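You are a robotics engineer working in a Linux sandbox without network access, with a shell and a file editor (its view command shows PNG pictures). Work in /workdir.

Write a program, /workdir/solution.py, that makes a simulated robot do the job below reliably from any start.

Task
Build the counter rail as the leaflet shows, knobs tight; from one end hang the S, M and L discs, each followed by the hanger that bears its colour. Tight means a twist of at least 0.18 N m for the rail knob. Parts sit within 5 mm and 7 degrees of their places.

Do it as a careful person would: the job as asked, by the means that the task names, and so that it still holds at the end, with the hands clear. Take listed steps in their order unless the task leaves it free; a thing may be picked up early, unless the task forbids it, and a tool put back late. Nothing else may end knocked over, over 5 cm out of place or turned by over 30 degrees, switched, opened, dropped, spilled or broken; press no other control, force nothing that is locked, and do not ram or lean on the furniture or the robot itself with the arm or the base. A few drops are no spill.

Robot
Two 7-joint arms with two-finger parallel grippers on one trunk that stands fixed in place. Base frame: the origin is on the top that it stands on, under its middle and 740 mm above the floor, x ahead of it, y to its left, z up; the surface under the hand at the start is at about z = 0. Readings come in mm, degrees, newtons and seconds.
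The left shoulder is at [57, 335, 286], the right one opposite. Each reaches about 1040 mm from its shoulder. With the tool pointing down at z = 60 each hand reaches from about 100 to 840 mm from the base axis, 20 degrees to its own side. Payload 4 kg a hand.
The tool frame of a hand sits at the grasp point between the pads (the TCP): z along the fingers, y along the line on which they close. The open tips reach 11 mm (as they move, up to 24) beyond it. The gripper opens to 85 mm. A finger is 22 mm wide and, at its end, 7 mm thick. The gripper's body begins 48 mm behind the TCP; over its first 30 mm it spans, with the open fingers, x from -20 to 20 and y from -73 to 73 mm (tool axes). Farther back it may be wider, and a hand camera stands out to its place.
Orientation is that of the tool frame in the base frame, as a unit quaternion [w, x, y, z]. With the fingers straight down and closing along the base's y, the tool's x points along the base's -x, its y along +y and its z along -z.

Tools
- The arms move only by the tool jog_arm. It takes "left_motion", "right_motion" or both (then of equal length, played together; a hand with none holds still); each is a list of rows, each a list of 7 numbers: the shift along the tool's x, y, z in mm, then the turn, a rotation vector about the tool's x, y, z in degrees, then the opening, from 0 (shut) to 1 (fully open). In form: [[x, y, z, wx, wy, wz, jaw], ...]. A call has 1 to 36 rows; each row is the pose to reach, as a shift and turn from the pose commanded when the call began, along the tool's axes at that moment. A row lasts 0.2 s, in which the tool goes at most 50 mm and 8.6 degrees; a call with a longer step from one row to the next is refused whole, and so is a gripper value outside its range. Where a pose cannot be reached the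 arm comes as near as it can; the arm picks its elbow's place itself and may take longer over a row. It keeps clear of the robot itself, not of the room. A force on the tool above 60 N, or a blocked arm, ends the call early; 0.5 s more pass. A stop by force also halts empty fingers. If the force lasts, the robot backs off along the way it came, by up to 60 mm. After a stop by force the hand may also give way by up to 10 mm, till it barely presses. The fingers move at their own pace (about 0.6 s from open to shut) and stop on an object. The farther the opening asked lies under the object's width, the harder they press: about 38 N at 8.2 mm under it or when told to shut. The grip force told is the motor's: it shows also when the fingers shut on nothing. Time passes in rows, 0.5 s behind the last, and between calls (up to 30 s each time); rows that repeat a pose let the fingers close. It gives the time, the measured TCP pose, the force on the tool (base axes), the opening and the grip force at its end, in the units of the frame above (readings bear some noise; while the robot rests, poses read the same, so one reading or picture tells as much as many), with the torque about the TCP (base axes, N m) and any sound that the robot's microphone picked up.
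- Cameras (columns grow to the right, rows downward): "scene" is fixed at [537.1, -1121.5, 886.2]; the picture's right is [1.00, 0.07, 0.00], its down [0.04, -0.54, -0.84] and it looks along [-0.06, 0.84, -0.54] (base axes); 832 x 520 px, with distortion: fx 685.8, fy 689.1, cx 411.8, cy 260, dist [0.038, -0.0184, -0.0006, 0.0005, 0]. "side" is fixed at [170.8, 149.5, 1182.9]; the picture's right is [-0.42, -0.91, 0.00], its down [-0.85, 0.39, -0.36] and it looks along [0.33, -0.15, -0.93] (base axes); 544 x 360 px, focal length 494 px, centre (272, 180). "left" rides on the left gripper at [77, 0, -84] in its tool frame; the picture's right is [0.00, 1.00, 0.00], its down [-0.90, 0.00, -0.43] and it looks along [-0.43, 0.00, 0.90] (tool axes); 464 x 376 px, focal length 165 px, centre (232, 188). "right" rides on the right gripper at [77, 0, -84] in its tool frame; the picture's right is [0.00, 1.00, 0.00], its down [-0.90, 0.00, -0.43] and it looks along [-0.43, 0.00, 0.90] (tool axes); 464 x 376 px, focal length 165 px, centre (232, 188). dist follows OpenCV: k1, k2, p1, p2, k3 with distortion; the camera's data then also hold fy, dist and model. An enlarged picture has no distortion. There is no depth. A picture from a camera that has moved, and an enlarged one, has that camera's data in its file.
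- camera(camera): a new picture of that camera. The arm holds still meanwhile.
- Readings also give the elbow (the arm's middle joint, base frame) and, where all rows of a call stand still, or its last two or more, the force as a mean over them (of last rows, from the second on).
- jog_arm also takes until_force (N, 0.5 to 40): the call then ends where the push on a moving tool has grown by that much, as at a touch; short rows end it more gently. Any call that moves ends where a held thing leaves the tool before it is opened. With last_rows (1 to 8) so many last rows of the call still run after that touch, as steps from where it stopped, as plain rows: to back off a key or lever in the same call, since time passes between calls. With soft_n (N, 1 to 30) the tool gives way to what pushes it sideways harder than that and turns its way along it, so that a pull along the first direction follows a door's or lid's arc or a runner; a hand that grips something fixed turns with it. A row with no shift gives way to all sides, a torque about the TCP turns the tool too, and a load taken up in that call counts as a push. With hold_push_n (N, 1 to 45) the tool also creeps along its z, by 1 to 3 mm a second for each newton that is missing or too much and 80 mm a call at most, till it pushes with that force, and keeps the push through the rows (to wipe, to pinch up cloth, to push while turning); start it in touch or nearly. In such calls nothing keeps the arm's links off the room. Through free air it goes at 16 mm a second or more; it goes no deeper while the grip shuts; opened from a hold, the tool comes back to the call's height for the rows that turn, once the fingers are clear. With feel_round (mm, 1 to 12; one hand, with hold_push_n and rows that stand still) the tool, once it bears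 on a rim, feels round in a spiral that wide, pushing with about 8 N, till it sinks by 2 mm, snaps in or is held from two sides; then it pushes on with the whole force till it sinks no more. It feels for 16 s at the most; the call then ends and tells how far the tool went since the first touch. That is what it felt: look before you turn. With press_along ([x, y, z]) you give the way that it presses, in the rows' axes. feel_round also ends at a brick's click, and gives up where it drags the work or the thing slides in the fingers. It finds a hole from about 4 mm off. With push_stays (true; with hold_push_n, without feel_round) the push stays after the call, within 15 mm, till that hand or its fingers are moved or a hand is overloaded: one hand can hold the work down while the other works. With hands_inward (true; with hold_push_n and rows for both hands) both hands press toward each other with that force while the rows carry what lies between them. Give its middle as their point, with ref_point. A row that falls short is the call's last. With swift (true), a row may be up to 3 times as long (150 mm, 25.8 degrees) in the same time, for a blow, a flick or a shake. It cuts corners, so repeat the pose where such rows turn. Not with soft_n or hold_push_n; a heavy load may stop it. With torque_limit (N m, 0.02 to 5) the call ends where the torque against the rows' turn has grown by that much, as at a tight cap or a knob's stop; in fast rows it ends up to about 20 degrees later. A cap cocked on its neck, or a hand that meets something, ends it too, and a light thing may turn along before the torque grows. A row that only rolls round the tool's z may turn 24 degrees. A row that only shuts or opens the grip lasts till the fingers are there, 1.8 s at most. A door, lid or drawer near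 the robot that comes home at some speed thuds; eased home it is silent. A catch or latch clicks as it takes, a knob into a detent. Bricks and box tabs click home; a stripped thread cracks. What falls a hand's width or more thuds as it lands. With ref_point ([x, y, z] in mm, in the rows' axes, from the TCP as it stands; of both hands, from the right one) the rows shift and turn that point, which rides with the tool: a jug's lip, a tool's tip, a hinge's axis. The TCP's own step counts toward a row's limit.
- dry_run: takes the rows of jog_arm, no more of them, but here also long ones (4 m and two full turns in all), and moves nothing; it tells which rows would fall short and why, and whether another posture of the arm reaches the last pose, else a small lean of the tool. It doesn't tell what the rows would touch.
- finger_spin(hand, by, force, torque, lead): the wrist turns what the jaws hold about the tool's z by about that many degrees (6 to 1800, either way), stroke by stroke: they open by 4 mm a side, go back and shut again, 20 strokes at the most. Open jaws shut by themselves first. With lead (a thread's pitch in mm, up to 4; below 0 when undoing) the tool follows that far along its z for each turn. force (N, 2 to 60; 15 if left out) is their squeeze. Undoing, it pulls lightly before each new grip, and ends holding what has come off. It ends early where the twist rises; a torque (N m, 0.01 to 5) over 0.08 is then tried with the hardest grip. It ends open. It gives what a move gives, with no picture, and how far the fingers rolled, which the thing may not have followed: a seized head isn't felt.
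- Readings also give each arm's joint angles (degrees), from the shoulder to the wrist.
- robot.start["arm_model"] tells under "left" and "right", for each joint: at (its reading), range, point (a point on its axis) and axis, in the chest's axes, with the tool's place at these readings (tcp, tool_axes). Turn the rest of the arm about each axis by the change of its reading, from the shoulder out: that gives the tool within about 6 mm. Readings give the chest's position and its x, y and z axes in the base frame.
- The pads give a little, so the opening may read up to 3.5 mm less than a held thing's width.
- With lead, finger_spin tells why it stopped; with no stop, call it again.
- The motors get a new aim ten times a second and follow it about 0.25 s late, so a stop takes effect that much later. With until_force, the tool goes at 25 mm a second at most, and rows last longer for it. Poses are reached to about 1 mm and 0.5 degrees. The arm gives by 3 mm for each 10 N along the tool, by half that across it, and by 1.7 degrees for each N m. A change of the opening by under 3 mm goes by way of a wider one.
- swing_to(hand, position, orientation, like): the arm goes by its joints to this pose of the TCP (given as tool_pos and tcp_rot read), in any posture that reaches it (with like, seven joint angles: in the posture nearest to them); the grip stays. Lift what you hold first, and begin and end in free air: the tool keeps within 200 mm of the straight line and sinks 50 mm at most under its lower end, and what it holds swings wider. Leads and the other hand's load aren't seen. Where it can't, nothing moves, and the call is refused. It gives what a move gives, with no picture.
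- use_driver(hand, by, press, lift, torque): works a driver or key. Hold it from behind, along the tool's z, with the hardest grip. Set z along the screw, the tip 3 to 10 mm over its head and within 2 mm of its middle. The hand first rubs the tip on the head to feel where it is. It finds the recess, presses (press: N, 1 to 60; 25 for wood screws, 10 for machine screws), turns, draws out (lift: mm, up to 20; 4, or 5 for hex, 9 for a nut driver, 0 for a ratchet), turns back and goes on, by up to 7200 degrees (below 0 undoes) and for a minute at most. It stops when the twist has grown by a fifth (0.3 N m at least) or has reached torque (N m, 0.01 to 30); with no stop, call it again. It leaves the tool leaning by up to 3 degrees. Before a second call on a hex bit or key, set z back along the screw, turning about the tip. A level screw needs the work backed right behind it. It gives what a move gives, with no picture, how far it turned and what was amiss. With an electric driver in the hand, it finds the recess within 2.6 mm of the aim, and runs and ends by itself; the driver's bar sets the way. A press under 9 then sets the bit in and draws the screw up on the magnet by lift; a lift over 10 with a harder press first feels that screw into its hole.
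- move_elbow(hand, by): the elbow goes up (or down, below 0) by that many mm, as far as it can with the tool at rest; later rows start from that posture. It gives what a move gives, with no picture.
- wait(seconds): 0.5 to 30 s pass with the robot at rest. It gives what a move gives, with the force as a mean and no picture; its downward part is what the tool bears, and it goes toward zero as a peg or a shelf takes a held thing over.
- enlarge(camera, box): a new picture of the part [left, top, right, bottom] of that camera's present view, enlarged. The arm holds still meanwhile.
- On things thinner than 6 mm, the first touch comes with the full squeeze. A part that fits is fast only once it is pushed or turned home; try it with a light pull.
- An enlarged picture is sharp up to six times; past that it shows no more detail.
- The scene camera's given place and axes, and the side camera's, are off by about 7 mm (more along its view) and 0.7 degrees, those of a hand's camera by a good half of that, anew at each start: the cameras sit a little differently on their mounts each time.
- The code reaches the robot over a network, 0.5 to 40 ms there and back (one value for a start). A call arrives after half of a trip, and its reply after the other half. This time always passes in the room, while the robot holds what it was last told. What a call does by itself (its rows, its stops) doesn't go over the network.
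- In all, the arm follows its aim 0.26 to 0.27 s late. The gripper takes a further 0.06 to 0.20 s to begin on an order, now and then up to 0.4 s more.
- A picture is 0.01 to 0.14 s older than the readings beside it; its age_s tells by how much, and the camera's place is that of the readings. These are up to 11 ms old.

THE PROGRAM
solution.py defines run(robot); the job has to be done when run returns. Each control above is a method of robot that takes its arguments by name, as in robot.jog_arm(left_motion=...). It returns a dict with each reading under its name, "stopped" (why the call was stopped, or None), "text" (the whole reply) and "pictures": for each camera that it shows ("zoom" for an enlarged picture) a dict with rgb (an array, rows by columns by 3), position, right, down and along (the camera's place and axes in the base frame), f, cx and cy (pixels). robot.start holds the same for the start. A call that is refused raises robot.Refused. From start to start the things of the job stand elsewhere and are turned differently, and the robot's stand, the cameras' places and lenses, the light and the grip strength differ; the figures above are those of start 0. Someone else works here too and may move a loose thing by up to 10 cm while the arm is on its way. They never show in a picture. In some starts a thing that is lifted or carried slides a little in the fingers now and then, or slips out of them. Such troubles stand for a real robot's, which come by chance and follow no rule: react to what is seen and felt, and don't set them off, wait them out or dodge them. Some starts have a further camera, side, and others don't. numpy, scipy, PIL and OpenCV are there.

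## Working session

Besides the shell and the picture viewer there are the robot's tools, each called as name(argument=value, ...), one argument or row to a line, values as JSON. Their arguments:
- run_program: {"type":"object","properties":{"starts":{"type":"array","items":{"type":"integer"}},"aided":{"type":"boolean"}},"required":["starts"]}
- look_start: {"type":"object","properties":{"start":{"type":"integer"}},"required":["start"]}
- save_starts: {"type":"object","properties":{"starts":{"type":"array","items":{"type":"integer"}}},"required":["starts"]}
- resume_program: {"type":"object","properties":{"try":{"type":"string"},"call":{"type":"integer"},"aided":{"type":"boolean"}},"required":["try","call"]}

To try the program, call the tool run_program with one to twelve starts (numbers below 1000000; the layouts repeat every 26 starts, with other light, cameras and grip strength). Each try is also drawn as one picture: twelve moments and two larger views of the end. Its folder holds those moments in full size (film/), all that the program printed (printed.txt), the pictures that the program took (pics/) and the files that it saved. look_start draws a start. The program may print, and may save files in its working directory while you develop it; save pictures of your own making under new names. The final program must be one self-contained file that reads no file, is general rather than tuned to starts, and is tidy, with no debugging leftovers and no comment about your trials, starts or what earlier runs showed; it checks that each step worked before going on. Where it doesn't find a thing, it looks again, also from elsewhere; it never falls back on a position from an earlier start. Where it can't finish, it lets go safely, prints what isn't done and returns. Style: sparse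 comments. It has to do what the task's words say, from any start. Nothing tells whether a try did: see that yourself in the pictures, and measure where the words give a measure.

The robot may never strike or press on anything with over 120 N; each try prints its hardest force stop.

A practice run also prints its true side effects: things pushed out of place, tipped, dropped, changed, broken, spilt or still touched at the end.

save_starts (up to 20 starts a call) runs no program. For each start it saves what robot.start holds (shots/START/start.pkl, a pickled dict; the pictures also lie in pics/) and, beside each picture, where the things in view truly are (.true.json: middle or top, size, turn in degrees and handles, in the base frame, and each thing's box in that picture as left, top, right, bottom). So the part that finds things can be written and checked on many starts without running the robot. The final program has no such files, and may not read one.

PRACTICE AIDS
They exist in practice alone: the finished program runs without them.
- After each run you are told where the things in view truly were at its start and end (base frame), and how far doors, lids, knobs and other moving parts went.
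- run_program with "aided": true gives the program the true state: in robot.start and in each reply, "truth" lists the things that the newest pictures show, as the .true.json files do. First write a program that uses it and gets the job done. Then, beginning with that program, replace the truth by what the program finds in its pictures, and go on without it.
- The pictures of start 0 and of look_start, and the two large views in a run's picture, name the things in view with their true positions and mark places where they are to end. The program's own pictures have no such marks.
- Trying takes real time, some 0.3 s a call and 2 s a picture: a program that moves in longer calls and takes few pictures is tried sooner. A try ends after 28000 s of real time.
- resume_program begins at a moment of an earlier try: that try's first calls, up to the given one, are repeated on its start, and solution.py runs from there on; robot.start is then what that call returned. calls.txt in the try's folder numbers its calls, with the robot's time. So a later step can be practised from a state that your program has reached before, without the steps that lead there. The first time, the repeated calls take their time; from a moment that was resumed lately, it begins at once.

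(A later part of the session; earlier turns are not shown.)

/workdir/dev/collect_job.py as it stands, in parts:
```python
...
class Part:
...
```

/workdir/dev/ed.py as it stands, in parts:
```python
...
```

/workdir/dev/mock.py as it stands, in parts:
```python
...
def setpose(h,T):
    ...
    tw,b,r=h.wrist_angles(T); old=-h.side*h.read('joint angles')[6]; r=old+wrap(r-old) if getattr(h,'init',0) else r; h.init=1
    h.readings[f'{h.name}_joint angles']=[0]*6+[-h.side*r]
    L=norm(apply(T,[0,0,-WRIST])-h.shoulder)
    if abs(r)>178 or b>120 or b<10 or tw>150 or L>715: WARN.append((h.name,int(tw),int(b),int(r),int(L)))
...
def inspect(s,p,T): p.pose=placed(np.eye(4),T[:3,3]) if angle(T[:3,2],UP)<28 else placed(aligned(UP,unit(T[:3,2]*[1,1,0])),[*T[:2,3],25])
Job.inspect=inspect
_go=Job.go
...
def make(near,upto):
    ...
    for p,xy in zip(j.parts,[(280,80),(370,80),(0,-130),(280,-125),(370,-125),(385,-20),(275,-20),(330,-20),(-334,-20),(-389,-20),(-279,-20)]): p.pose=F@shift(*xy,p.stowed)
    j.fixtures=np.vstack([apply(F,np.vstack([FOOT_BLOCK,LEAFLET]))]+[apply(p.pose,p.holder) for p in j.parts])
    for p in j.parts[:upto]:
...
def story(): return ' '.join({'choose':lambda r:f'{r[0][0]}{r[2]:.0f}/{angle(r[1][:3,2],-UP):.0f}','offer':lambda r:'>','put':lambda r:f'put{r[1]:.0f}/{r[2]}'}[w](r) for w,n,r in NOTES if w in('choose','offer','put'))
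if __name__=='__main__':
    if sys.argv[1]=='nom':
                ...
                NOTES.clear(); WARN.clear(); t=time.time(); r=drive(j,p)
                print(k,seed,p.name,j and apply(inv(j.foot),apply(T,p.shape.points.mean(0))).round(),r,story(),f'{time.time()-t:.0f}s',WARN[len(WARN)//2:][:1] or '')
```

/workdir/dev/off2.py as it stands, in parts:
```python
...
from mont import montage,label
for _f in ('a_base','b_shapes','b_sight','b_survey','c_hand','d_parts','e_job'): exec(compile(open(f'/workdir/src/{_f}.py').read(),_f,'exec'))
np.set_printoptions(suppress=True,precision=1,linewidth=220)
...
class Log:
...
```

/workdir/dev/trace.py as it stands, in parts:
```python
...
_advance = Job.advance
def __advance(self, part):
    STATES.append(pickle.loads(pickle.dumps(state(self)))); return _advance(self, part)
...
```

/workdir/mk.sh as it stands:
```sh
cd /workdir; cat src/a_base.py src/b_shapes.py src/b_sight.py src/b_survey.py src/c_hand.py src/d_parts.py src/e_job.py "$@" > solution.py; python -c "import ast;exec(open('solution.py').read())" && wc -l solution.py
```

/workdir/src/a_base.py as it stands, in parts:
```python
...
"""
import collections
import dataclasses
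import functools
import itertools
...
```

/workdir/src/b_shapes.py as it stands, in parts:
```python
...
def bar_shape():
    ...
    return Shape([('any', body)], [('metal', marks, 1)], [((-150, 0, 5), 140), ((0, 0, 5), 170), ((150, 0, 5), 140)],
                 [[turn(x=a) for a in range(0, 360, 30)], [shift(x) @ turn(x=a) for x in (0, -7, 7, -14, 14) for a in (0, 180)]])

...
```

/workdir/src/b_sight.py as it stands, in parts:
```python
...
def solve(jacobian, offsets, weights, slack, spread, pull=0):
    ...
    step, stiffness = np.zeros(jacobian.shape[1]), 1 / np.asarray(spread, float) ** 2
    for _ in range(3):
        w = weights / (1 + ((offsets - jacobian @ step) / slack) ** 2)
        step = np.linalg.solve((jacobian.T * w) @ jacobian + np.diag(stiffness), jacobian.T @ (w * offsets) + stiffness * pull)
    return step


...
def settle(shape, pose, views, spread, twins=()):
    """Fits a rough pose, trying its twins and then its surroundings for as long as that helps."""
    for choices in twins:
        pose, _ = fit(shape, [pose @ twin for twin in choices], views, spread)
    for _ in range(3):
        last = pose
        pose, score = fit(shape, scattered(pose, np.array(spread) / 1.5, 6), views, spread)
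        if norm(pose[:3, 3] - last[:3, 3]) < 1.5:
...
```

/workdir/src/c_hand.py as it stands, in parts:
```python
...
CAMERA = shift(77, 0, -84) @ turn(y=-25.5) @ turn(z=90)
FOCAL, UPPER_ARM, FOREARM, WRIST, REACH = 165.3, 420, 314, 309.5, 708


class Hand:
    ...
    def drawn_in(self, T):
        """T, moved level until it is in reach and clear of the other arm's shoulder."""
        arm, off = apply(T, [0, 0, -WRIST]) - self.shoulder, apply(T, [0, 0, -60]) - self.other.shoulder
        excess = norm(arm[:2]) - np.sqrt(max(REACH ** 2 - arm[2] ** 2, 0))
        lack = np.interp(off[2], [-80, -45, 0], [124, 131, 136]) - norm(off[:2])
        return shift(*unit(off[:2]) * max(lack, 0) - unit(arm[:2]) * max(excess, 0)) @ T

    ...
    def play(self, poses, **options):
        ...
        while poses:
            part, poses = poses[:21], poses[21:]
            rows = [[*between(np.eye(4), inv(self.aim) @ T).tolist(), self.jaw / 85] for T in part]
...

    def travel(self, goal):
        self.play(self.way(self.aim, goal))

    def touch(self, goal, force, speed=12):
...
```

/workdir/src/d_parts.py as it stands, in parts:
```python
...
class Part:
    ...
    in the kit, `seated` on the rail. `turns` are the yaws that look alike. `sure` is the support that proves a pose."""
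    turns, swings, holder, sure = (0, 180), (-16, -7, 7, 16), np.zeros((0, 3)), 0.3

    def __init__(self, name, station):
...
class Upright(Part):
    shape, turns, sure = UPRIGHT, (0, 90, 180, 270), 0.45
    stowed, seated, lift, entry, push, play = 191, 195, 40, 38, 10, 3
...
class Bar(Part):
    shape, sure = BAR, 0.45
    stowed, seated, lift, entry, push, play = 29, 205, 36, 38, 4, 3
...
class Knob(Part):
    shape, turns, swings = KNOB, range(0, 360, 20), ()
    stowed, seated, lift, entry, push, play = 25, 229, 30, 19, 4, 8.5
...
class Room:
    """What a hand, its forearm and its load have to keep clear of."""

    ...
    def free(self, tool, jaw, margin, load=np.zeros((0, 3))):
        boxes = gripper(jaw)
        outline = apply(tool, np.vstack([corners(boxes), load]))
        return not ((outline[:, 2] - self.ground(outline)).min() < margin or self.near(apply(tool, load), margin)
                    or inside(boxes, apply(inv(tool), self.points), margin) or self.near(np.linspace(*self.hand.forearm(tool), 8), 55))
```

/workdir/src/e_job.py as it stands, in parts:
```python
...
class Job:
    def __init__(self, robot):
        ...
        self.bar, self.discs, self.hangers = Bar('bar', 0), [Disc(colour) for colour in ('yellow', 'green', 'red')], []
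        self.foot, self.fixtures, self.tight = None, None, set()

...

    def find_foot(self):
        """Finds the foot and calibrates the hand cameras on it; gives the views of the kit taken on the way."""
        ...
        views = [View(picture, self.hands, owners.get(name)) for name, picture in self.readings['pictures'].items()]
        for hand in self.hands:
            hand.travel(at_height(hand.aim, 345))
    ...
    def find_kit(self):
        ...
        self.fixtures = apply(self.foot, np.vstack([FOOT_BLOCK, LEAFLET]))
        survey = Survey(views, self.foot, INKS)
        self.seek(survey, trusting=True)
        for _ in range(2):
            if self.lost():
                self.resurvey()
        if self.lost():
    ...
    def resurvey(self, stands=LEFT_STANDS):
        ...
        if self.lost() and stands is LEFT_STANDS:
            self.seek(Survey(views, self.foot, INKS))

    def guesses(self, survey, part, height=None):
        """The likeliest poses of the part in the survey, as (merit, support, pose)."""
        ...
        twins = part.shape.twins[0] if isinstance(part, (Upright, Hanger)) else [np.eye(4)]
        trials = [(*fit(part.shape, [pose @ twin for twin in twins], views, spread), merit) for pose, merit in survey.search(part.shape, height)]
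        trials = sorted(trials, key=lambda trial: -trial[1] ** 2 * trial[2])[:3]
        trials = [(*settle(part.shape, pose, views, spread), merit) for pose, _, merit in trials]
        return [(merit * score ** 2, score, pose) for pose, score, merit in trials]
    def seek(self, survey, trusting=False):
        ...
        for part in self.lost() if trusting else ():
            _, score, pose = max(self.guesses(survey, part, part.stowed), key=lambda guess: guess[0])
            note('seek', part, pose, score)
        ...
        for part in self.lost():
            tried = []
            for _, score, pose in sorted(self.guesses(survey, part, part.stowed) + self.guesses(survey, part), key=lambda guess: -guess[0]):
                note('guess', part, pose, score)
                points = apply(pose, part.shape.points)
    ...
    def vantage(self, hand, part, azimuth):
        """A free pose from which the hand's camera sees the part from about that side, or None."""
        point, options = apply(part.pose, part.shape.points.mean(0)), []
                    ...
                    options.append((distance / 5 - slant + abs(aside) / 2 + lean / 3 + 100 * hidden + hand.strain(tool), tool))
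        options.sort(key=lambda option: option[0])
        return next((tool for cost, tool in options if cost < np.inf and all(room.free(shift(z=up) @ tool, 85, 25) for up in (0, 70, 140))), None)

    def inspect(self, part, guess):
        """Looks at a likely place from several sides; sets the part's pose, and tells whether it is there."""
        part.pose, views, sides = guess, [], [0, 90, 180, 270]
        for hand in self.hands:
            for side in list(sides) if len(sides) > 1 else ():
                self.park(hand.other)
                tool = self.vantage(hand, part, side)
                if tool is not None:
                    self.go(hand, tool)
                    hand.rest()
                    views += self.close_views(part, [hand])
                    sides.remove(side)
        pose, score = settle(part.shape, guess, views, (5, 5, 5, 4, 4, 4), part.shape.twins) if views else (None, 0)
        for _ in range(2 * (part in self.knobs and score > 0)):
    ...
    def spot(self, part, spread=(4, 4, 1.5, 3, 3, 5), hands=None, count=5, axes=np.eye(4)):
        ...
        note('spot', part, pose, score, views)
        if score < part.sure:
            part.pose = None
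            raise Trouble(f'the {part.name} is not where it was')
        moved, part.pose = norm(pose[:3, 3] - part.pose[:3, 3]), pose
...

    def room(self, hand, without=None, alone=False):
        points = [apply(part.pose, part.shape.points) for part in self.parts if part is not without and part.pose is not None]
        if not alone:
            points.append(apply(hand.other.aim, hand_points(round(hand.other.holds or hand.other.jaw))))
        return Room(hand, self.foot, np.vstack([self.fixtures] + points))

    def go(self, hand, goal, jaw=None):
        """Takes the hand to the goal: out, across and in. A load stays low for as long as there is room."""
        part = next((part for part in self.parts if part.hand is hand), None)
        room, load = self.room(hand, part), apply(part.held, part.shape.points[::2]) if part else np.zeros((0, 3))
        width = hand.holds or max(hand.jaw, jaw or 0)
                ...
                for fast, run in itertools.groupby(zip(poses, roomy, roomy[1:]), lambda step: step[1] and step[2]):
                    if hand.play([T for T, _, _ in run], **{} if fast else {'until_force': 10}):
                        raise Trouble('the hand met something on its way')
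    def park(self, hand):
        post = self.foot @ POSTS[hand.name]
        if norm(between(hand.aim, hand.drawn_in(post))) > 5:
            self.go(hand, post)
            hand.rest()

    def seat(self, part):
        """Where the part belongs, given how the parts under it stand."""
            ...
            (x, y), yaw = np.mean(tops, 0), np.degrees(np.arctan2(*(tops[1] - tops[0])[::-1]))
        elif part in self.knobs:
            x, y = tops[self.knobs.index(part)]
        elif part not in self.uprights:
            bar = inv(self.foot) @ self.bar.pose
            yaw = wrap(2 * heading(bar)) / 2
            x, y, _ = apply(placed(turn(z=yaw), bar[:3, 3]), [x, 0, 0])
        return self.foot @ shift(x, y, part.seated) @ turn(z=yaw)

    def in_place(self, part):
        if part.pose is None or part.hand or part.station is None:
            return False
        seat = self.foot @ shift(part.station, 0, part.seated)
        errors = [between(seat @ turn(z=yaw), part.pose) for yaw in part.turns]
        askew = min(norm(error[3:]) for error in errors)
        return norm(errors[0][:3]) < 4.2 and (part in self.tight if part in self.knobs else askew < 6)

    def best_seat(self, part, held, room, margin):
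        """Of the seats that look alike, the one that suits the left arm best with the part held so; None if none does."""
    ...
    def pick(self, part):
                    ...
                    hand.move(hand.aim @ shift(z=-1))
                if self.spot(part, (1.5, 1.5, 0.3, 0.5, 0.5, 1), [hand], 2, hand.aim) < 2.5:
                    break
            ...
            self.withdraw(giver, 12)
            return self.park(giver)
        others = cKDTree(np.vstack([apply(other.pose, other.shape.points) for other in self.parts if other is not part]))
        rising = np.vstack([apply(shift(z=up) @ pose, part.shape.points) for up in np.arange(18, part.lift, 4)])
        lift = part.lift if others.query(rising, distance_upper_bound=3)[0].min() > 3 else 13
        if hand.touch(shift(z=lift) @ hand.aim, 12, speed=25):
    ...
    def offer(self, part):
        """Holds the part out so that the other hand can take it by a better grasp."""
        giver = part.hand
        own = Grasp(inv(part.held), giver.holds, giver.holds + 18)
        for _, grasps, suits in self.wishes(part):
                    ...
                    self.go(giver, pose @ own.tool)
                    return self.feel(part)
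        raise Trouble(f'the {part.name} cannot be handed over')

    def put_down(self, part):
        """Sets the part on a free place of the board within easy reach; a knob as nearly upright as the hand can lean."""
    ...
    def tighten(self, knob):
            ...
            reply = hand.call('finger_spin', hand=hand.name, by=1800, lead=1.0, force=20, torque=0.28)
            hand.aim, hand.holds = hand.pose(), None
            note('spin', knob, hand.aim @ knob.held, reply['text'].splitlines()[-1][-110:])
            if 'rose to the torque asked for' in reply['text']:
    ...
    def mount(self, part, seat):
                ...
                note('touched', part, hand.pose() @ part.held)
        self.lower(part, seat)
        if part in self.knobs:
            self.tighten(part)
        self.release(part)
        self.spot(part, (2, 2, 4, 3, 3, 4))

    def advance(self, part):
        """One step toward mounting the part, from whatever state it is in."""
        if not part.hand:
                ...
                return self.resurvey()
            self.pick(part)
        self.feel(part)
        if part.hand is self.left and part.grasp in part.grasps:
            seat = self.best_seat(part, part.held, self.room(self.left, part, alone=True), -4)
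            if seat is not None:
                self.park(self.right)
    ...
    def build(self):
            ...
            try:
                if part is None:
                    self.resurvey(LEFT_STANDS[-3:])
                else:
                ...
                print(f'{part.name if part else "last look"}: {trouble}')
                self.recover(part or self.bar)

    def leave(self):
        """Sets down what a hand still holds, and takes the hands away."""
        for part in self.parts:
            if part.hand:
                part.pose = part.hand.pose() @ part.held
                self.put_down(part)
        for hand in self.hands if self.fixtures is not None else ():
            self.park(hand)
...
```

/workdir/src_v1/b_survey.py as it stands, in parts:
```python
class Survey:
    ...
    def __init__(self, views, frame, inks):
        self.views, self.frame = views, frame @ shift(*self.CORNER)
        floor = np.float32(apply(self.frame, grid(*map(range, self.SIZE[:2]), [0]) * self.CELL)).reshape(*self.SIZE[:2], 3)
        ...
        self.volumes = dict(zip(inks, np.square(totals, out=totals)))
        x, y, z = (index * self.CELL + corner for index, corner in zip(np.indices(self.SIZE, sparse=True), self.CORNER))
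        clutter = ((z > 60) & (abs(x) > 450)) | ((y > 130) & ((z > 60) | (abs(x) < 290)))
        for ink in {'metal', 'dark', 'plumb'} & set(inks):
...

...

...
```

View /workdir/pics/m.png

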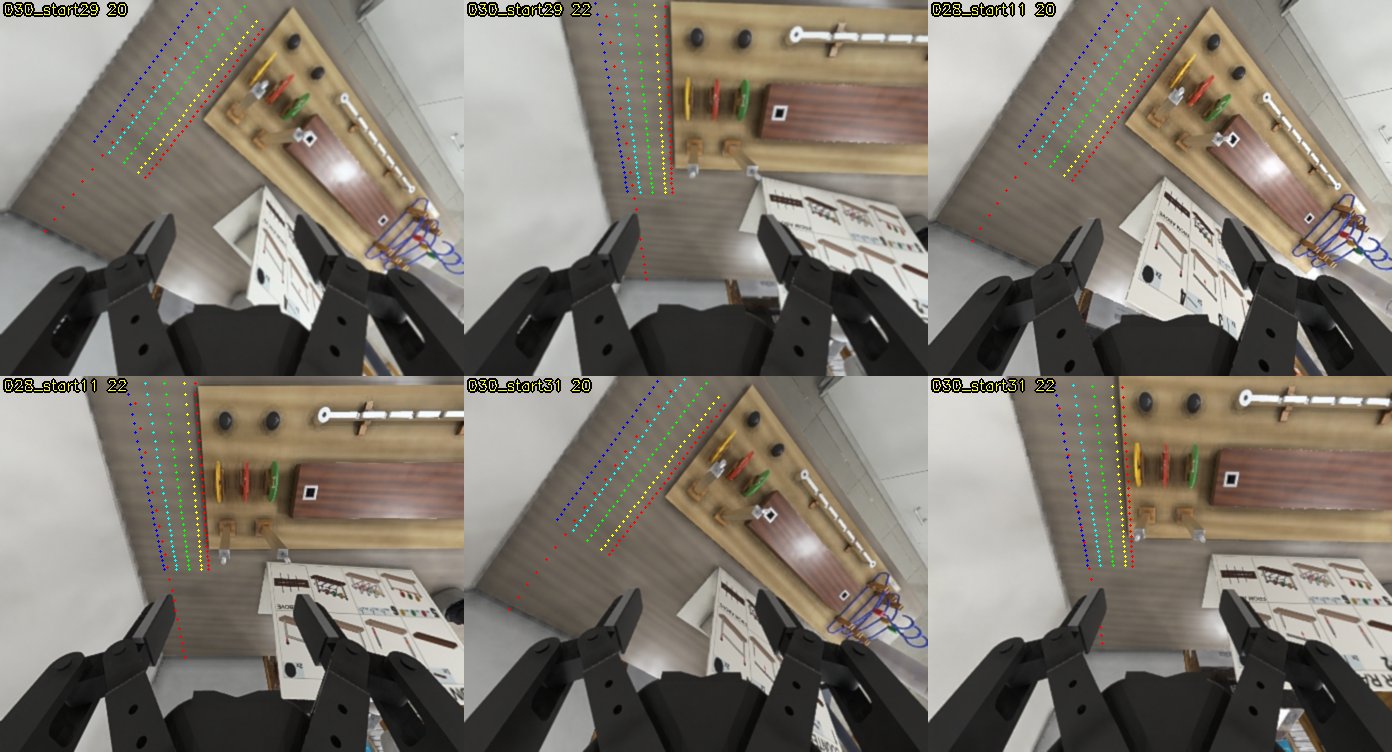

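```bash
cd /workdir; cat > /tmp/e1.py <<'EOF'
exec(open('/workdir/dev/ed.py').read())
sub('b_survey','''        x, y, z = (index * self.CELL + corner for index, corner in zip(np.indices(self.SIZE, sparse=True), self.CORNER))
        clutter = ((z > 60) & (abs(x) > 450)) | ((y > 130) & ((z > 60) | (abs(x) < 290)))
        for ink in {'metal', 'dark', 'plumb'} & set(inks):
            volume = self.volumes[ink]
            flanks = [ndimage.grey_opening(volume, size) for size in ((7, 7, 1), (1, 7, 7), (7, 1, 7))[:3 if ink == 'plumb' else 1]]
            volume[:] = (volume - np.max(flanks, axis=0)) * ~clutter
''','''        for ink in {'metal', 'dark', 'plumb'} & set(inks):
            flanks = ((7, 7, 1), (1, 7, 7), (7, 1, 7))[:3 if ink == 'plumb' else 1]
            self.volumes[ink] -= np.max([ndimage.grey_opening(self.volumes[ink], size) for size in flanks], axis=0)

    def keep_to_board(self):
        x, y, _ = (index * self.CELL + corner for index, corner in zip(np.indices(self.SIZE, sparse=True), self.CORNER))
        self.region = (abs(x) < 450) & (y < 125)

    def discount(self, earlier):
        """Leaves what is new since an earlier survey."""
        for ink, volume in self.volumes.items():
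            np.maximum(volume - ndimage.maximum_filter(earlier.volumes[ink], 3), 0, out=volume)
''')
sub('b_survey',"        self.views, self.frame = views, frame @ shift(*self.CORNER)","        self.views, self.frame, self.region = views, frame @ shift(*self.CORNER), True")
sub('b_survey',".astype(float) ** 3 + 1e-12",".astype(float) ** 3 * self.region + 1e-12")
sub('e_job','''        survey = Survey(views, self.foot, INKS)
        self.seek(survey, trusting=True)''','''        survey = Survey(views, self.foot, INKS)
        survey.keep_to_board()
        self.seek(survey, trusting=True)''')
sub('e_job','''        self.seek(survey, trusting=True)
        self.fixtures = np.vstack([self.fixtures] + [apply(part.pose, part.holder) for part in self.parts if part.pose is not None])
''','''        self.seek(survey, trusting=True)
        self.fixtures = np.vstack([self.fixtures] + [apply(part.pose, part.holder) for part in self.parts if part.pose is not None])
        self.background, survey.views = survey, None
''')
sub('e_job',"self.foot, self.fixtures, self.tight = None, None, set()","self.foot, self.fixtures, self.background, self.tight = None, None, None, set()")
sub('e_job','''            self.seek(Survey(views, self.foot, INKS))
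''','''            survey = Survey(views, self.foot, INKS)
            if self.background:
                survey.discount(self.background)
            self.seek(survey)
''')
sub('e_job','''        trials = [(*fit(part.shape, [pose @ twin for twin in twins], views, spread), merit) for pose, merit in survey.search(part.shape, height)]
        trials = sorted(trials, key=lambda trial: -trial[1] ** 2 * trial[2])[:3]
''','''        trials = [(*fit(part.shape, [pose @ twin for twin in twins], views, spread), merit) for pose, merit in survey.search(part.shape, height)]
        trials = sorted((trial for trial in trials if self.plausible(part, trial[0])), key=lambda trial: -trial[1] ** 2 * trial[2])[:3]
''')
sub('e_job','''    def guesses(self, survey, part, height=None):''','''    def plausible(self, part, pose):
        """Whether the part could rest so: on something, and not in it."""
        room, points = self.room(self.left, part, alone=True), apply(pose, part.shape.points)
        heights = points[:, 2] - room.ground(points)
        others = [apply(other.pose, other.shape.points) for other in self.parts if other is not part and other.pose is not None]
        sunk = (heights < -8) | (cKDTree(np.vstack(others + [np.zeros(3)])).query(points)[0] < 5)
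        return sunk.mean() < 0.3 and (heights.min() < 20 or room.near(points, 20))

    def guesses(self, survey, part, height=None):''')
sub('e_job',"max(self.guesses(survey, part, part.stowed), key=lambda guess: guess[0])","max(self.guesses(survey, part, part.stowed), key=lambda guess: guess[0], default=(0, 0, None))")
EOF
python /tmp/e1.py; cat > dev/rs.py <<'EOF'
exec(open('/workdir/dev/mock.py').read().split("if __name__")[0].replace("Job.inspect=inspect",""))
def restore(G,st):
    j=make(0,0); j.foot=st['foot']; j.fixtures=st['fixtures']
    by={p.name:p for p in j.parts}
    for name,station,pose,held,hand,_ in st['parts']: by[name].pose=pose
    return j,by
def first(G):
    end=[n for w,_,_,n in G.notes if w=='seek'][0]
    idx=[i for i in range(end) if G.log[i]['pic']['f']<170 and G.log[i]['hand'] and G.log[i]['t']>5]
    S=Survey([G[k] for i in idx for k in(i,i+1)],G.F,INKS); S.erase(FOOT,G.F)
    for name,_,pose,*_ in G.states[0]['parts']:
        if pose is not None: S.erase(shape_of(name),pose)
    S.views=None; return S
def resurveys(G):
    i=[n for w,_,_,n in G.notes if w=='seek'][-1]; out=[]
    while i<len(G.log)-23:
        if G.log[i]['hand']=='right' and all(G.log[i+2*k]['pic']['f']<170 for k in range(12)): out.append(i); i+=24
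        else: i+=1
    return out
if __name__=='__main__':
  for run in sys.argv[1:]:
    G=Log(run); B=first(G); seen=set()
    for n in resurveys(G):
        st=[s for s in G.states if s['t']<=G.log[n]['t']][-1]; j,by=restore(G,st)
        lost=j.lost()
        if not lost or (lost[0].name,run) in seen: continue
        seen.add((lost[0].name,run)); p=lost[0]; t=time.time()
        S=Survey([G[k] for k in range(n,n+24)],G.F,INKS); S.discount(B); S.erase(FOOT,G.F)
        for q in j.parts:
            if q.pose is not None: S.erase(q.shape,q.pose)
        key={'yellow hanger':'small','green hanger':'medium','red hanger':'large'}.get(p.name, p.name.split()[0] if 'disc' in p.name else p.name.split()[-1])
        tr={tuple(np.round(np.array(x['centre'])/9)):x for e in G.log[n:n+24] for x in e['truth'] if key in x['name'] and ('disc' in x['name'])==('disc' in p.name)}
        tr=[x for x in tr.values() if not any(q.pose is not None and type(q) is type(p) and norm((apply(q.pose,(q.shape.points.min(0)+q.shape.points.max(0))/2)-x['centre']))<12 for q in j.parts)]
        g=sorted(j.guesses(S,p,p.stowed)+j.guesses(S,p),key=lambda g:-g[0])
        mid=(p.shape.points.min(0)+p.shape.points.max(0))/2
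        print(run[4:],n,p.name,[(apply(inv(G.F),x['centre']).round().tolist(),x['tilt']) for x in tr[:1]],'|',' '.join(f"{1000*m:.0f}/{s:.2f}/{norm(apply(T,mid)-tr[0]['centre']) if tr else -1:.0f}" for m,s,T in g[:4]),f'{time.time()-t:.0f}s',flush=True)
EOF
(python dev/rs.py 030_start26 030_start27 030_start28 030_start29 028_start11 028_start12 > /tmp/a.txt 2>&1 & python dev/rs.py 030_start30 030_start32 030_start37 030_start38 030_start46 028_start23 > /tmp/b.txt 2>&1; wait); cat /tmp/a.txt /tmp/b.txt | cut -c1-200
```

```text
start26 71 first upright [([262.0, 75.0, 127.0], 11)] | 68/0.61/1 25/0.37/818 23/0.37/853 16s
start26 191 second upright [([431.0, 138.0, 106.0], 0)] | 121/0.56/1 42/0.50/1001 33/0.44/982 16s
start27 71 first upright [([280.0, 80.0, 117.0], 0)] | 152/0.55/1 131/0.55/1 82/0.43/10 59/0.34/36 19s
start27 131 second upright [([238.0, 21.0, 117.0], 0)] | 191/0.66/1 190/0.66/1 86/0.49/31 44/0.32/36 21s
start27 193 bar [([1.0, -88.0, 22.0], 90)] | 225/0.52/0 100/0.38/68 71/0.30/9 59/0.28/29 39s
start28 71 first upright [([198.0, 65.0, 117.0], 0)] | 265/0.63/1 261/0.63/1 107/0.45/31 107/0.40/14 20s
start28 159 bar [([-0.0, 0.0, 205.0], 0)] | 142/0.53/17 136/0.51/8 102/0.45/50 5/0.19/830 25s
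start29 71 first upright [([14.0, 44.0, 49.0], 90)] | 374/0.66/1 343/0.66/1 237/0.56/31 21/0.26/88 22s
start29 131 second upright [([489.0, 121.0, 13.0], 94)] | 341/0.62/1 323/0.62/1 191/0.47/28 23/0.24/142 20s
start29 280 bar [([1.0, -107.0, 29.0], 0)] | 300/0.61/0 299/0.61/0 269/0.61/0 131/0.45/50 30s
start11 122 first knob [([230.0, -139.0, 25.0], 0)] | 509/0.79/1 405/0.70/3 11s
start12 184 yellow hanger [([-334.0, 7.0, 86.0], 0)] | 226/0.61/0 220/0.61/0 118/0.60/0 31/0.29/9 57s
start30 71 first upright [([-48.0, 29.0, 48.0], 90)] | 302/0.60/1 289/0.60/1 169/0.48/32 20/0.24/71 22s
start30 155 bar [([1.0, -114.0, 28.0], 0)] | 271/0.59/1 175/0.47/18 168/0.49/7 115/0.40/24 29s
start32 71 first upright [([-26.0, 93.0, 19.0], 90)] | 394/0.68/1 383/0.68/1 212/0.52/32 9/0.20/95 21s
start32 131 second upright [([326.0, 61.0, 117.0], 0)] | 169/0.65/2 161/0.65/2 68/0.43/31 59/0.39/24 19s
start32 193 bar [([-0.0, 1.0, 205.0], 0)] | 145/0.54/19 80/0.39/30 79/0.39/24 11/0.40/569 24s
start37 71 first upright [([-39.0, 98.0, 19.0], 90)] | 376/0.66/2 193/0.48/18 176/0.48/31 19/0.27/526 23s
start37 195 bar [([-1.0, -86.0, 22.0], 90)] | 242/0.54/1 166/0.47/23 120/0.39/21 80/0.34/51 47s
start38 71 first upright [([272.0, 80.0, 117.0], 5)] | 148/0.61/1 144/0.61/1 81/0.43/13 70/0.39/27 21s
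start38 131 second upright [([332.0, 63.0, 117.0], 0)] | 124/0.62/1 53/0.36/614 40/0.32/607 25/0.34/661 17s
start38 193 bar [([0.0, -130.0, 29.0], 0)] | 308/0.64/0 303/0.64/0 182/0.52/7 157/0.51/50 30s
start46 71 first upright [([147.0, 100.0, 19.0], 90)] | 398/0.69/2 302/0.62/31 270/0.61/31 7/0.18/96 23s
start46 155 bar [([1.0, -85.0, 22.0], 90)] | 144/0.45/41 84/0.33/13 76/0.34/64 73/0.30/8 64s
start23 206 green hanger [([-285.0, 29.0, 79.0], 25)] | 157/0.58/1 11/0.18/18 2/0.08/266 1/0.06/10 48s
```

```bash
cd /workdir; cat > /tmp/b.py <<'EOF'
exec(open('/workdir/dev/off2.py').read())
for run,n,ins in(('030_start28',159,range(183,193)),('030_start32',193,range(217,227))):
    G=Log(run); V=[G[k] for k in range(n+1,n+24,2)]; W=[G[k] for k in ins]
    T=G.F@shift(0,0,205)
    for views in (V,W):
        p,s=fit(BAR,[T],views,(5,5,5,4,4,4)); print(run,G.loc(p),round(s,2))
        for k,(roll,dy,dz) in enumerate(((-132,-5,13),(123,8,11),(175,7,11))):
            P=G.F@shift(0,dy,205+dz)@turn(x=roll)
            tw=[[shift(z=z)@turn(x=a)@shift(z=-z) for a in range(0,360,30) for z in(0,8)],[shift(x)@turn(x=a) for x in(0,-7,7,-14,14,-50,50) for a in(0,180)]]
            t=time.time(); p,s=settle(BAR,P,views,(5,5,5,4,4,4),tw); print('   ',G.loc(p),round(s,2),round(time.time()-t))
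G=Log('030_start28'); T=G.F@shift(0,0,205)
montage([draw(G[i],[(BAR,T)],str(i)) for i in (183,184,186,188,189,191)],3,'pics/m.png',0.8)
EOF
python /tmp/b.py
```

```text
030_start28 [ -0.2   0.4 204.9   0.2   0.   -0. ] 0.68
    [ -0.2   0.4 204.9   0.2   0.   -0. ] 0.68 8
    [ -0.2   0.4 204.9   0.2   0.   -0. ] 0.68 8
    [ -0.1   6.3 218.9 133.3  -0.1  -0.1] 0.46 8
030_start28 [ -0.2   0.4 204.8  -0.3   0.1  -0. ] 0.72
    [ -0.2   0.4 204.8  -0.3   0.1  -0. ] 0.72 8
    [ -0.2   0.4 204.8  -0.3   0.1  -0. ] 0.72 8
    [  0.1   6.9 216.5 120.8  -0.   -0.1] 0.51 7
030_start32 [  0.    0.7 204.5   0.4   0.    0. ] 0.69
    [  0.    0.7 204.5   0.4   0.    0. ] 0.69 8
    [  0.    0.7 204.5   0.4   0.    0. ] 0.69 8
    [ -0.1   5.6 219.4 143.7   0.1  -0.2] 0.48 7
030_start32 [ -0.    0.7 204.6   0.2  -0.1  -0. ] 0.72
    [ -0.    0.7 204.6   0.2  -0.1  -0. ] 0.72 8
    [ -0.    0.7 204.6   0.2  -0.1  -0. ] 0.72 7
    [  0.   -4.5 208.9 -80.8  -0.1  -0.1] 0.45 7
```

View /workdir/pics/m.png

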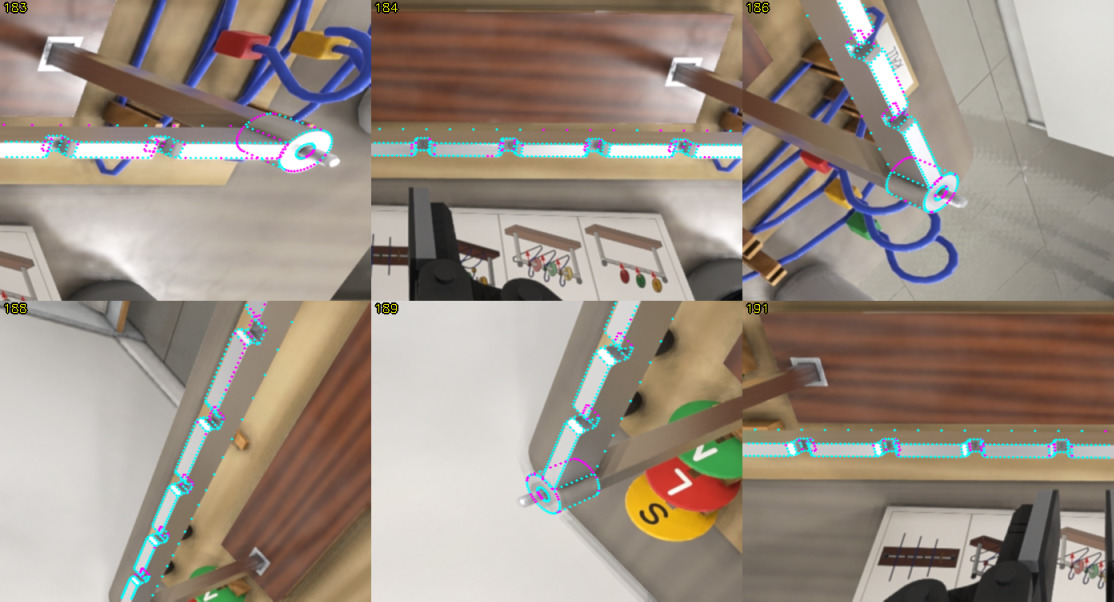

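```bash
cd /workdir; cat > /tmp/s.py <<'EOF'
import pickle,glob,collections,numpy as np,sys
D=collections.defaultdict(list)
for f in sum((glob.glob(f'runs/{r}_*/log.pkl') for r in sys.argv[1:]),[]):
    for w,n,r,_ in pickle.load(open(f,'rb'))['notes']:
        if w in('spot','feel','still','inspect','seek'): D[n.split()[-1],w].append(r[1])
for k in sorted(D): v=np.sort(D[k]); print(*k,len(v),v[:5].round(2),np.median(v).round(2))
EOF
cp /tmp/s.py dev/scores.py; python /tmp/s.py 028 030
```

```text
bar feel 38 [0.63 0.63 0.63 0.64 0.65] 0.69
bar inspect 10 [0.34 0.38 0.5  0.7  0.7 ] 0.72
bar seek 16 [0.58 0.59 0.6  0.6  0.61] 0.63
bar spot 61 [0.33 0.6  0.64 0.65 0.66] 0.71
bar still 21 [0.57 0.59 0.59 0.6  0.6 ] 0.6
disc feel 36 [0.41 0.47 0.53 0.54 0.55] 0.64
disc seek 48 [0.41 0.42 0.43 0.43 0.43] 0.46
disc spot 54 [0.38 0.42 0.43 0.45 0.47] 0.62
disc still 114 [0.41 0.41 0.41 0.41 0.41] 0.48
hanger feel 60 [0.56 0.59 0.59 0.6  0.6 ] 0.66
hanger inspect 1 [0.63] 0.63
hanger seek 48 [0.58 0.59 0.59 0.59 0.59] 0.62
hanger spot 62 [0.57 0.58 0.58 0.59 0.6 ] 0.7
hanger still 112 [0.51 0.51 0.52 0.52 0.52] 0.61
knob feel 36 [0.6  0.62 0.63 0.64 0.65] 0.71
knob inspect 1 [0.67] 0.67
knob seek 32 [0.62 0.66 0.67 0.69 0.69] 0.73
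knob spot 62 [0.   0.57 0.58 0.62 0.64] 0.74
knob still 59 [0.62 0.65 0.65 0.65 0.66] 0.73
upright feel 105 [0.53 0.55 0.55 0.56 0.56] 0.66
upright inspect 35 [0.21 0.21 0.23 0.23 0.25] 0.35
upright seek 32 [0.55 0.55 0.55 0.55 0.56] 0.59
upright spot 133 [0.25 0.36 0.38 0.39 0.43] 0.71
upright still 10 [0.54 0.57 0.58 0.58 0.58] 0.58
```

```bash
cd /workdir; cat > /tmp/e1.py <<'EOF'
exec(open('/workdir/dev/ed.py').read())
# shapes / settle
sub('b_shapes',"[[turn(x=a) for a in range(0, 360, 30)], [shift(x) @ turn(x=a) for x in (0, -7, 7, -14, 14) for a in (0, 180)]])",
 "[[shift(z=z) @ turn(x=a) @ shift(z=-z) for a in range(0, 360, 30) for z in (0, 8, -8)],\n                  [shift(x) @ turn(x=a) for x in (0, -7, 7, -14, 14, -50, 50) for a in (0, 180)]])")
sub('b_sight','''    for choices in twins:
        pose, _ = fit(shape, [pose @ twin for twin in choices], views, spread)
    for _ in range(3):
        last = pose
        pose, score''','''    for _ in range(3):
        last = pose
        for choices in twins:
            pose, _ = fit(shape, [pose @ twin for twin in choices], views, spread)
        pose, score''')
sub('d_parts',"shape, turns, sure = UPRIGHT, (0, 90, 180, 270), 0.45","shape, turns, sure = UPRIGHT, (0, 90, 180, 270), 0.5")
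sub('d_parts',"shape, sure = BAR, 0.45","shape, sure = BAR, 0.53")
sub('d_parts',"shape, turns, swings = KNOB, range(0, 360, 20), ()","shape, turns, swings, sure = KNOB, range(0, 360, 20), (), 0.45")
sub('d_parts',"np.zeros((0, 3)), 0.3\n","np.zeros((0, 3)), 0.33\n")
# hand
sub('c_hand','''        """T, moved level until it is in reach and clear of the other arm's shoulder."""''',
 '''        """T, moved level until it is in reach, with the elbow ahead of the shoulder, and clear of the other shoulder."""''')
sub('c_hand','''        excess = norm(arm[:2]) - np.sqrt(max(REACH ** 2 - arm[2] ** 2, 0))
''','''        least, most = np.sqrt(np.maximum([FOREARM ** 2 - (UPPER_ARM - arm[2]) ** 2, REACH ** 2 - arm[2] ** 2], 0))
        excess = norm(arm[:2]) - min(max(norm(arm[:2]), least + 40), most)
''')
sub('c_hand',"unit(arm[:2]) * max(excess, 0)) @ T","unit(arm[:2]) * excess) @ T")
sub('c_hand','''    def travel(self, goal):
        self.play(self.way(self.aim, goal))
''','''    def glide(self, poses, **options):
        """Like play, in free air: the elbow is put up again whenever it has sunk."""
        for first in range(0, len(poses), ROWS):
            if self.play(poses[first:first + ROWS], **options):
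                return True
            if self.read('elbow')[2] < self.forearm(self.aim)[0][2] - 30:
                self.call('move_elbow', hand=self.name, by=400)
        return False

    def travel(self, goal):
        self.glide(self.way(self.aim, goal))

    def tangled(self):
        turning, lifting, _, _, twist, bend, _ = self.read('joint angles')
        return lifting < 0 or bend < 0 or abs(turning) > 150 or abs(twist) > 150

    def points(self, T):
        """Points on the hand and the arm."""
        elbow, wrist = self.forearm(T)
        arm = dense([(self.shoulder + elbow) / 2, elbow, wrist], 30)[:, None] + 26 * grid((-1, 1), (-1, 1), (-1, 1))
        return np.vstack([apply(T, hand_points(round(self.holds or self.jaw))), *arm])
''')
sub('c_hand',"part, poses = poses[:21], poses[21:]","part, poses = poses[:ROWS], poses[ROWS:]")
sub('c_hand',"REACH = 165.3, 420, 314, 309.5, 708\n","REACH = 165.3, 420, 314, 309.5, 708\nROWS = 21\n")
# room
sub('d_parts','''        outline = apply(tool, np.vstack([corners(boxes), load]))
        return not ((outline[:, 2] - self.ground(outline)).min() < margin or self.near(apply(tool, load), margin)
                    or inside(boxes, apply(inv(tool), self.points), margin) or self.near(np.linspace(*self.hand.forearm(tool), 8), 55))''',
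'''        outline, (elbow, wrist) = apply(tool, np.vstack([corners(boxes), load])), self.hand.forearm(tool)
        off_table = abs(apply(self.to_foot, np.vstack([outline, wrist]))[:, 0]).max() > 630
        at_trunk = norm(np.linspace(tool[:3, 3], wrist, 5)[:, :2], axis=1).min() < 130
        return not (off_table or at_trunk or (outline[:, 2] - self.ground(outline)).min() < margin or self.near(apply(tool, load), margin)
                    or inside(boxes, apply(inv(tool), self.points), margin) or self.near(dense([self.hand.shoulder, elbow, wrist], 40), 55))''')
sub('d_parts','What a hand, its forearm and its load','What a hand, its arm and its load')
sub('e_job','''    def room(self, hand, without=None, alone=False):
        points = [apply(part.pose, part.shape.points) for part in self.parts if part is not without and part.pose is not None]
        if not alone:
            points.append(apply(hand.other.aim, hand_points(round(hand.other.holds or hand.other.jaw))))
        return Room(hand, self.foot, np.vstack([self.fixtures] + points))
''','''    def room(self, hand, without=None, alone=False):
        """With `alone` the other hand is taken to be parked."""
        points = [apply(part.pose, part.shape.points) for part in self.parts if part is not without and part.pose is not None]
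        other = hand.other.points(self.post(hand.other) if alone else hand.other.aim)
        return Room(hand, self.foot, np.vstack([self.fixtures, other, *points]))

    def post(self, hand):
        return hand.drawn_in(self.foot @ POSTS[hand.name])
''')
sub('e_job','''        post = self.foot @ POSTS[hand.name]
        if norm(between(hand.aim, hand.drawn_in(post))) > 5:
            self.go(hand, post)
''','''        if norm(between(hand.aim, self.post(hand))) > 5:
            self.go(hand, self.post(hand))
''')
sub('e_job',"if hand.play([T for T, _, _ in run]","if hand.glide([T for T, _, _ in run]")
# seek / inspect
sub('e_job','''            tried = []
            for _, score, pose in sorted(self.guesses(survey, part, part.stowed) + self.guesses(survey, part), key=lambda guess: -guess[0]):
''','''            tried, guesses = [], self.guesses(survey, part, part.stowed) + self.guesses(survey, part)
            if part.station is not None:
                pose, score = fit(part.shape, [self.foot @ shift(part.station, 0, part.seated)], survey.views[1::2], (2, 2, 4, 4, 4, 4))
                guesses += [(1, score, pose)] * int(score > part.sure and self.plausible(part, pose))
            for _, score, pose in sorted(guesses, key=lambda guess: -guess[0])[:4]:
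''')
sub('e_job','''        part.pose, views, sides = guess, [], [0, 90, 180, 270]
        for hand in self.hands:
            for side in list(sides) if len(sides) > 1 else ():
                self.park(hand.other)
                tool = self.vantage(hand, part, side)
                if tool is not None:
                    self.go(hand, tool)
                    hand.rest()
                    views += self.close_views(part, [hand])
                    sides.remove(side)
''','''        part.pose, views, sides = guess, [], [0, 90, 180, 270]
        for hand in self.hands:
            for side in list(sides) if len(sides) > 1 else ():
                with contextlib.suppress(Trouble):
                    self.untangle(hand)
                    self.park(hand.other)
                    self.go(hand, self.vantage(hand, part, side))
                    hand.rest()
                    views += self.close_views(part, [hand])
                    sides.remove(side)
''')
sub('e_job',"sees the part from about that side, or None.","sees the part from about that side.")
sub('e_job','''        options.sort(key=lambda option: option[0])
        return next((tool for cost, tool in options if cost < np.inf and all(room.free(shift(z=up) @ tool, 85, 25) for up in (0, 70, 140))), None)
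''','''        for cost, tool in sorted(options, key=lambda option: option[0]):
            if cost < np.inf and all(room.free(shift(z=up) @ tool, 85, 25) for up in (0, 70, 140)):
                return tool
        raise Trouble('there is no view from that side')
''')
sub('a_base',"import collections\n","import collections\nimport contextlib\n")
sub('e_job','''        if score < part.sure:
            part.pose = None
            raise Trouble(f'the {part.name} is not where it was')''','''        if score < part.sure - 0.1 * bool(hands):
            part.pose = None
            raise Trouble(f'the {part.name} is not where it was')''')
sub('e_job',"(1.5, 1.5, 0.3, 0.5, 0.5, 1), [hand], 2, hand.aim)","(1.5, 1.5, 0.3, 0.5, 0.5, 1), self.hands if giver else [hand], 2, hand.aim)")
# knob on stud
sub('e_job','''            return self.park(giver)
        others =''','''            return self.park(giver)
        if self.on_stud(part):
            return
        others =''')
sub('e_job','''    def best_seat(self''','''    def on_stud(self, part):
        return part in self.knobs and norm(between(self.seat(part), part.pose)[:3] * [1, 1, 0.3]) < 4

    def best_seat(self''')
sub('e_job','''        self.lower(part, seat)
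        if part in self.knobs:
            self.tighten(part)
        self.release(part)
''','''        self.lower(part, seat)
        self.finish(part)

    def finish(self, part):
        if part in self.knobs:
            self.tighten(part)
        self.release(part)
''')
sub('e_job','''            self.pick(part)
        self.feel(part)
''','''            self.pick(part)
        if self.on_stud(part) and part.hand is self.left and part.grasp in part.grasps:
            return self.finish(part)
        self.feel(part)
''')
sub('e_job','''        if part in self.knobs:
            return self.put_down(part)
        self.park(part.hand.other)
        self.offer(part)
        self.pick(part)

    def recover(self, part):
        """Finds out which hand still holds the part, and opens the others a little."""
        for hand in self.hands:
            if part.hand is hand and hand.width() > 2:
                hand.holds = hand.width()
                continue
            if part.hand is hand:
                part.hand = part.pose = None
            if hand.jaw == 0:
                hand.open(hand.width() + 16)
''','''        if part not in self.knobs and self.offer(part):
            return self.pick(part)
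        self.put_down(part)

    def recover(self):
        """Finds out which hand still holds its part, and opens the others a little."""
        for hand in self.hands:
            part = self.load(hand)
            if part and hand.jaw == 0 and hand.width() > 2:
                hand.holds = hand.width()
            else:
                if part:
                    part.hand = part.pose = None
                if hand.jaw == 0:
                    hand.open(hand.width() + 16)
            self.untangle(hand)
''')
sub('e_job','''        """Holds the part out so that the other hand can take it by a better grasp."""
        giver = part.hand
''','''        """Holds the part out so that the other hand can take it by a better grasp; tells whether there is one."""
        giver = part.hand
        self.park(giver.other)
''')
sub('e_job','''                    return self.feel(part)
        raise Trouble(f'the {part.name} cannot be handed over')
''','''                    self.feel(part)
                    return True
        return False
''')
sub('e_job',"        part = next((part for part in self.parts if part.hand is hand), None)\n        room, load","        part = self.load(hand)\n        room, load")
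sub('e_job','''    def find_foot(self):''','''    def load(self, hand):
        return next((part for part in self.parts if part.hand is hand), None)

    def find_foot(self):''')
sub('e_job','''    def seat(self, part):''','''    def untangle(self, hand):
        """Brings an arm whose joints have wound up back to its first posture."""
        if hand.tangled():
            with contextlib.suppress(Trouble):
                hand.touch(hand.aim @ shift(z=-HOVER), 10, speed=25)
                hand.touch(at_height(hand.aim, max(hand.aim[2, 3], 430)), 10, speed=25)
            hand.swing(hand.drawn_in(at_height(self.post(hand), 430)), hand.posture)

    def seat(self, part):''')
sub('e_job','''            try:
                if part is None:''','''            try:
                self.recover()
                if part is None:''')
sub('e_job','''                self.recover(part or self.bar)
''','')
sub('e_job','''            hand.aim, hand.holds = hand.pose(), None
''','''            hand.aim, hand.holds, hand.jaw = hand.pose(), None, hand.width()
''')
sub('e_job','''        """Sets down what a hand still holds, and takes the hands away."""
        for part in self.parts:''','''        """Sets down what a hand still holds, and takes the hands away."""
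        if self.fixtures is None:
            return
        self.recover()
        for part in self.parts:''')
sub('e_job',"for hand in self.hands if self.fixtures is not None else ():","for hand in self.hands:")
sub('/workdir/dev/mock.py',"    L=norm(apply","    h.readings[f'{h.name}_elbow']=h.forearm(T)[0]\n    L=norm(apply")
sub('/workdir/dev/mock.py',"[0]*6+[-h.side*r]","[0,10,0,0,0,50]+[-h.side*r]")
sub('/workdir/dev/trace.py',"def __advance(self, part):","""_call = Hand.call
def __call(self, control, **a):
    if control == 'move_elbow': print(f"{self.readings['t']:6.0f} elbow", self.name, self.read('joint angles').round(), end=' ')
    r = _call(self, control, **a)
    if control == 'move_elbow': print(self.read('joint angles').round())
    if 'out of reach' in r['text'] and control != 'move_elbow' or 'blocked' in r['text']: print(f"{self.readings['t']:6.0f} SHORT", self.name, between(np.eye(4), inv(JOB[0].foot if JOB[0].foot is not None else np.eye(4)) @ self.pose()).round(), self.read('joint angles').round())
    return r
Hand.call = __call
def __advance(self, part):""")
EOF
python /tmp/e1.py; sh mk.sh dev/trace.py; (timeout 300 python dev/mock.py nom | cut -c1-200 | awk '{printf "%s | ", $0} END {print ""}' > /tmp/m0.txt;  timeout 400 python dev/mock.py "[0,1,2,3]" 0 7 > /tmp/m1.txt 2>&1 &  timeout 500 python dev/mock.py "[5,7,8,10]" 0 8 > /tmp/m2.txt 2>&1; wait); cat /tmp/m0.txt; cat /tmp/m1.txt /tmp/m2.txt | grep -c ' ok '; cat /tmp/m1.txt /tmp/m2.txt | grep -v -E ' ok .*s $' | cut -c1-260
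```

```text
1576 solution.py
0 first upright ok l16/0 0.4s 17 [] | 0 second upright ok l16/0 0.4s 15 [] | 0 bar ok l8/0 0.4s 15 [] | 0 first knob ok l28/8 put8/68 l28/0 2.0s 29 [] | 0 second knob ok l28/16 put16/68 l28/0 1.9s 34 [] | 0 yellow disc ok l4/6 0.6s 23 [] | 0 green disc ok l4/0 0.4s 18 [] | 0 red disc ok l4/0 0.4s 17 [] | 0 yellow hanger ok l6/26 0.6s 25 [] | 0 green hanger ok l6/26 0.7s 26 [] | 0 red hanger ok l6/26 0.7s 26 [] | 1 first upright ok l16/0 0.3s 17 [] | 1 second upright ok l16/0 0.3s 15 [] | 1 bar ok l8/0 0.4s 15 [] | 1 first knob ok l28/8 put8/68 l28/0 2.1s 27 [] | 1 second knob ok l28/16 put16/68 l28/0 1.9s 31 [] | 1 yellow disc ok l4/0 0.6s 23 [] | 1 green disc ok l4/0 0.4s 18 [] | 1 red disc ok l4/0 0.4s 17 [] | 1 yellow hanger ok l6/26 0.6s 25 [] | 1 green hanger ok l6/26 0.7s 26 [] | 1 red hanger ok l6/26 0.6s 26 [] | 
51
0 3 first upright [342. -73.  19.] ok l16/20 > r16/32 > l16/59 2s [(('right', 60, 122, 98, 657), 'from', [460.0, -474.0, 400.0, 57.0, 40.0, -98.0], 'to', [344.0, -8.0, 511.0, 27.0, -24.0, -99.0])]
0 4 first upright [-5. 76. 19.] the first upright cannot be reached  1s 
0 5 first upright [351. -17.  19.] the first upright cannot be reached  1s 
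1 1 second upright [ 11. 122.  19.] the second upright cannot be reached  1s 
1 6 second upright [173. -71.  19.] the second upright cannot be reached  0s 
2 2 bar [391. -82.  18.] the bar cannot be reached  1s 
2 4 bar [-61.  71.  22.] the bar cannot be reached  0s 
3 3 first knob [-207.   21.   55.] there is no clear way l28/50 2s 
8 0 yellow hanger [ 20. -11.  48.] ok r6/30 > l6/62 2s [(('right', 19, 129, 49, 708), 'from', [460.0, -474.0, 400.0, 57.0, 40.0, -98.0], 'to', [525.0, -78.0, 121.0, -22.0, 27.0, -99.0])]
8 3 yellow hanger [-143.    9.   48.] ok r6/30 > l6/59 2s [(('right', 13, 123, 116, 668), 'from', [460.0, -474.0, 400.0, 57.0, 40.0, -98.0], 'to', [305.0, -2.0, 121.0, -30.0, 2.0, -6.0])]
8 5 yellow hanger [173. -28.  48.] ok r6/30 > l6/18 2s [(('left', 0, 123, 59, 697), 'from', [509.0, 325.0, 345.0, -0.0, 0.0, -105.0], 'to', [342.0, 12.0, 556.0, -4.0, -18.0, 35.0])]
8 7 yellow hanger [ 15. -37.  48.] there is no clear way r6/0 > l6/31 2s 
10 0 red hanger [-30.   2.  48.] there is no clear way r6/35 2s 
10 7 red hanger [-71.  -6.  48.] ok r6/30 > l6/84 3s [(('right', 25, 69, -179, 586), 'from', [328.0, -6.0, 73.0, 7.0, -42.0, -156.0], 'to', [488.0, -0.0, 450.0, 31.0, -13.0, 33.0])]
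```

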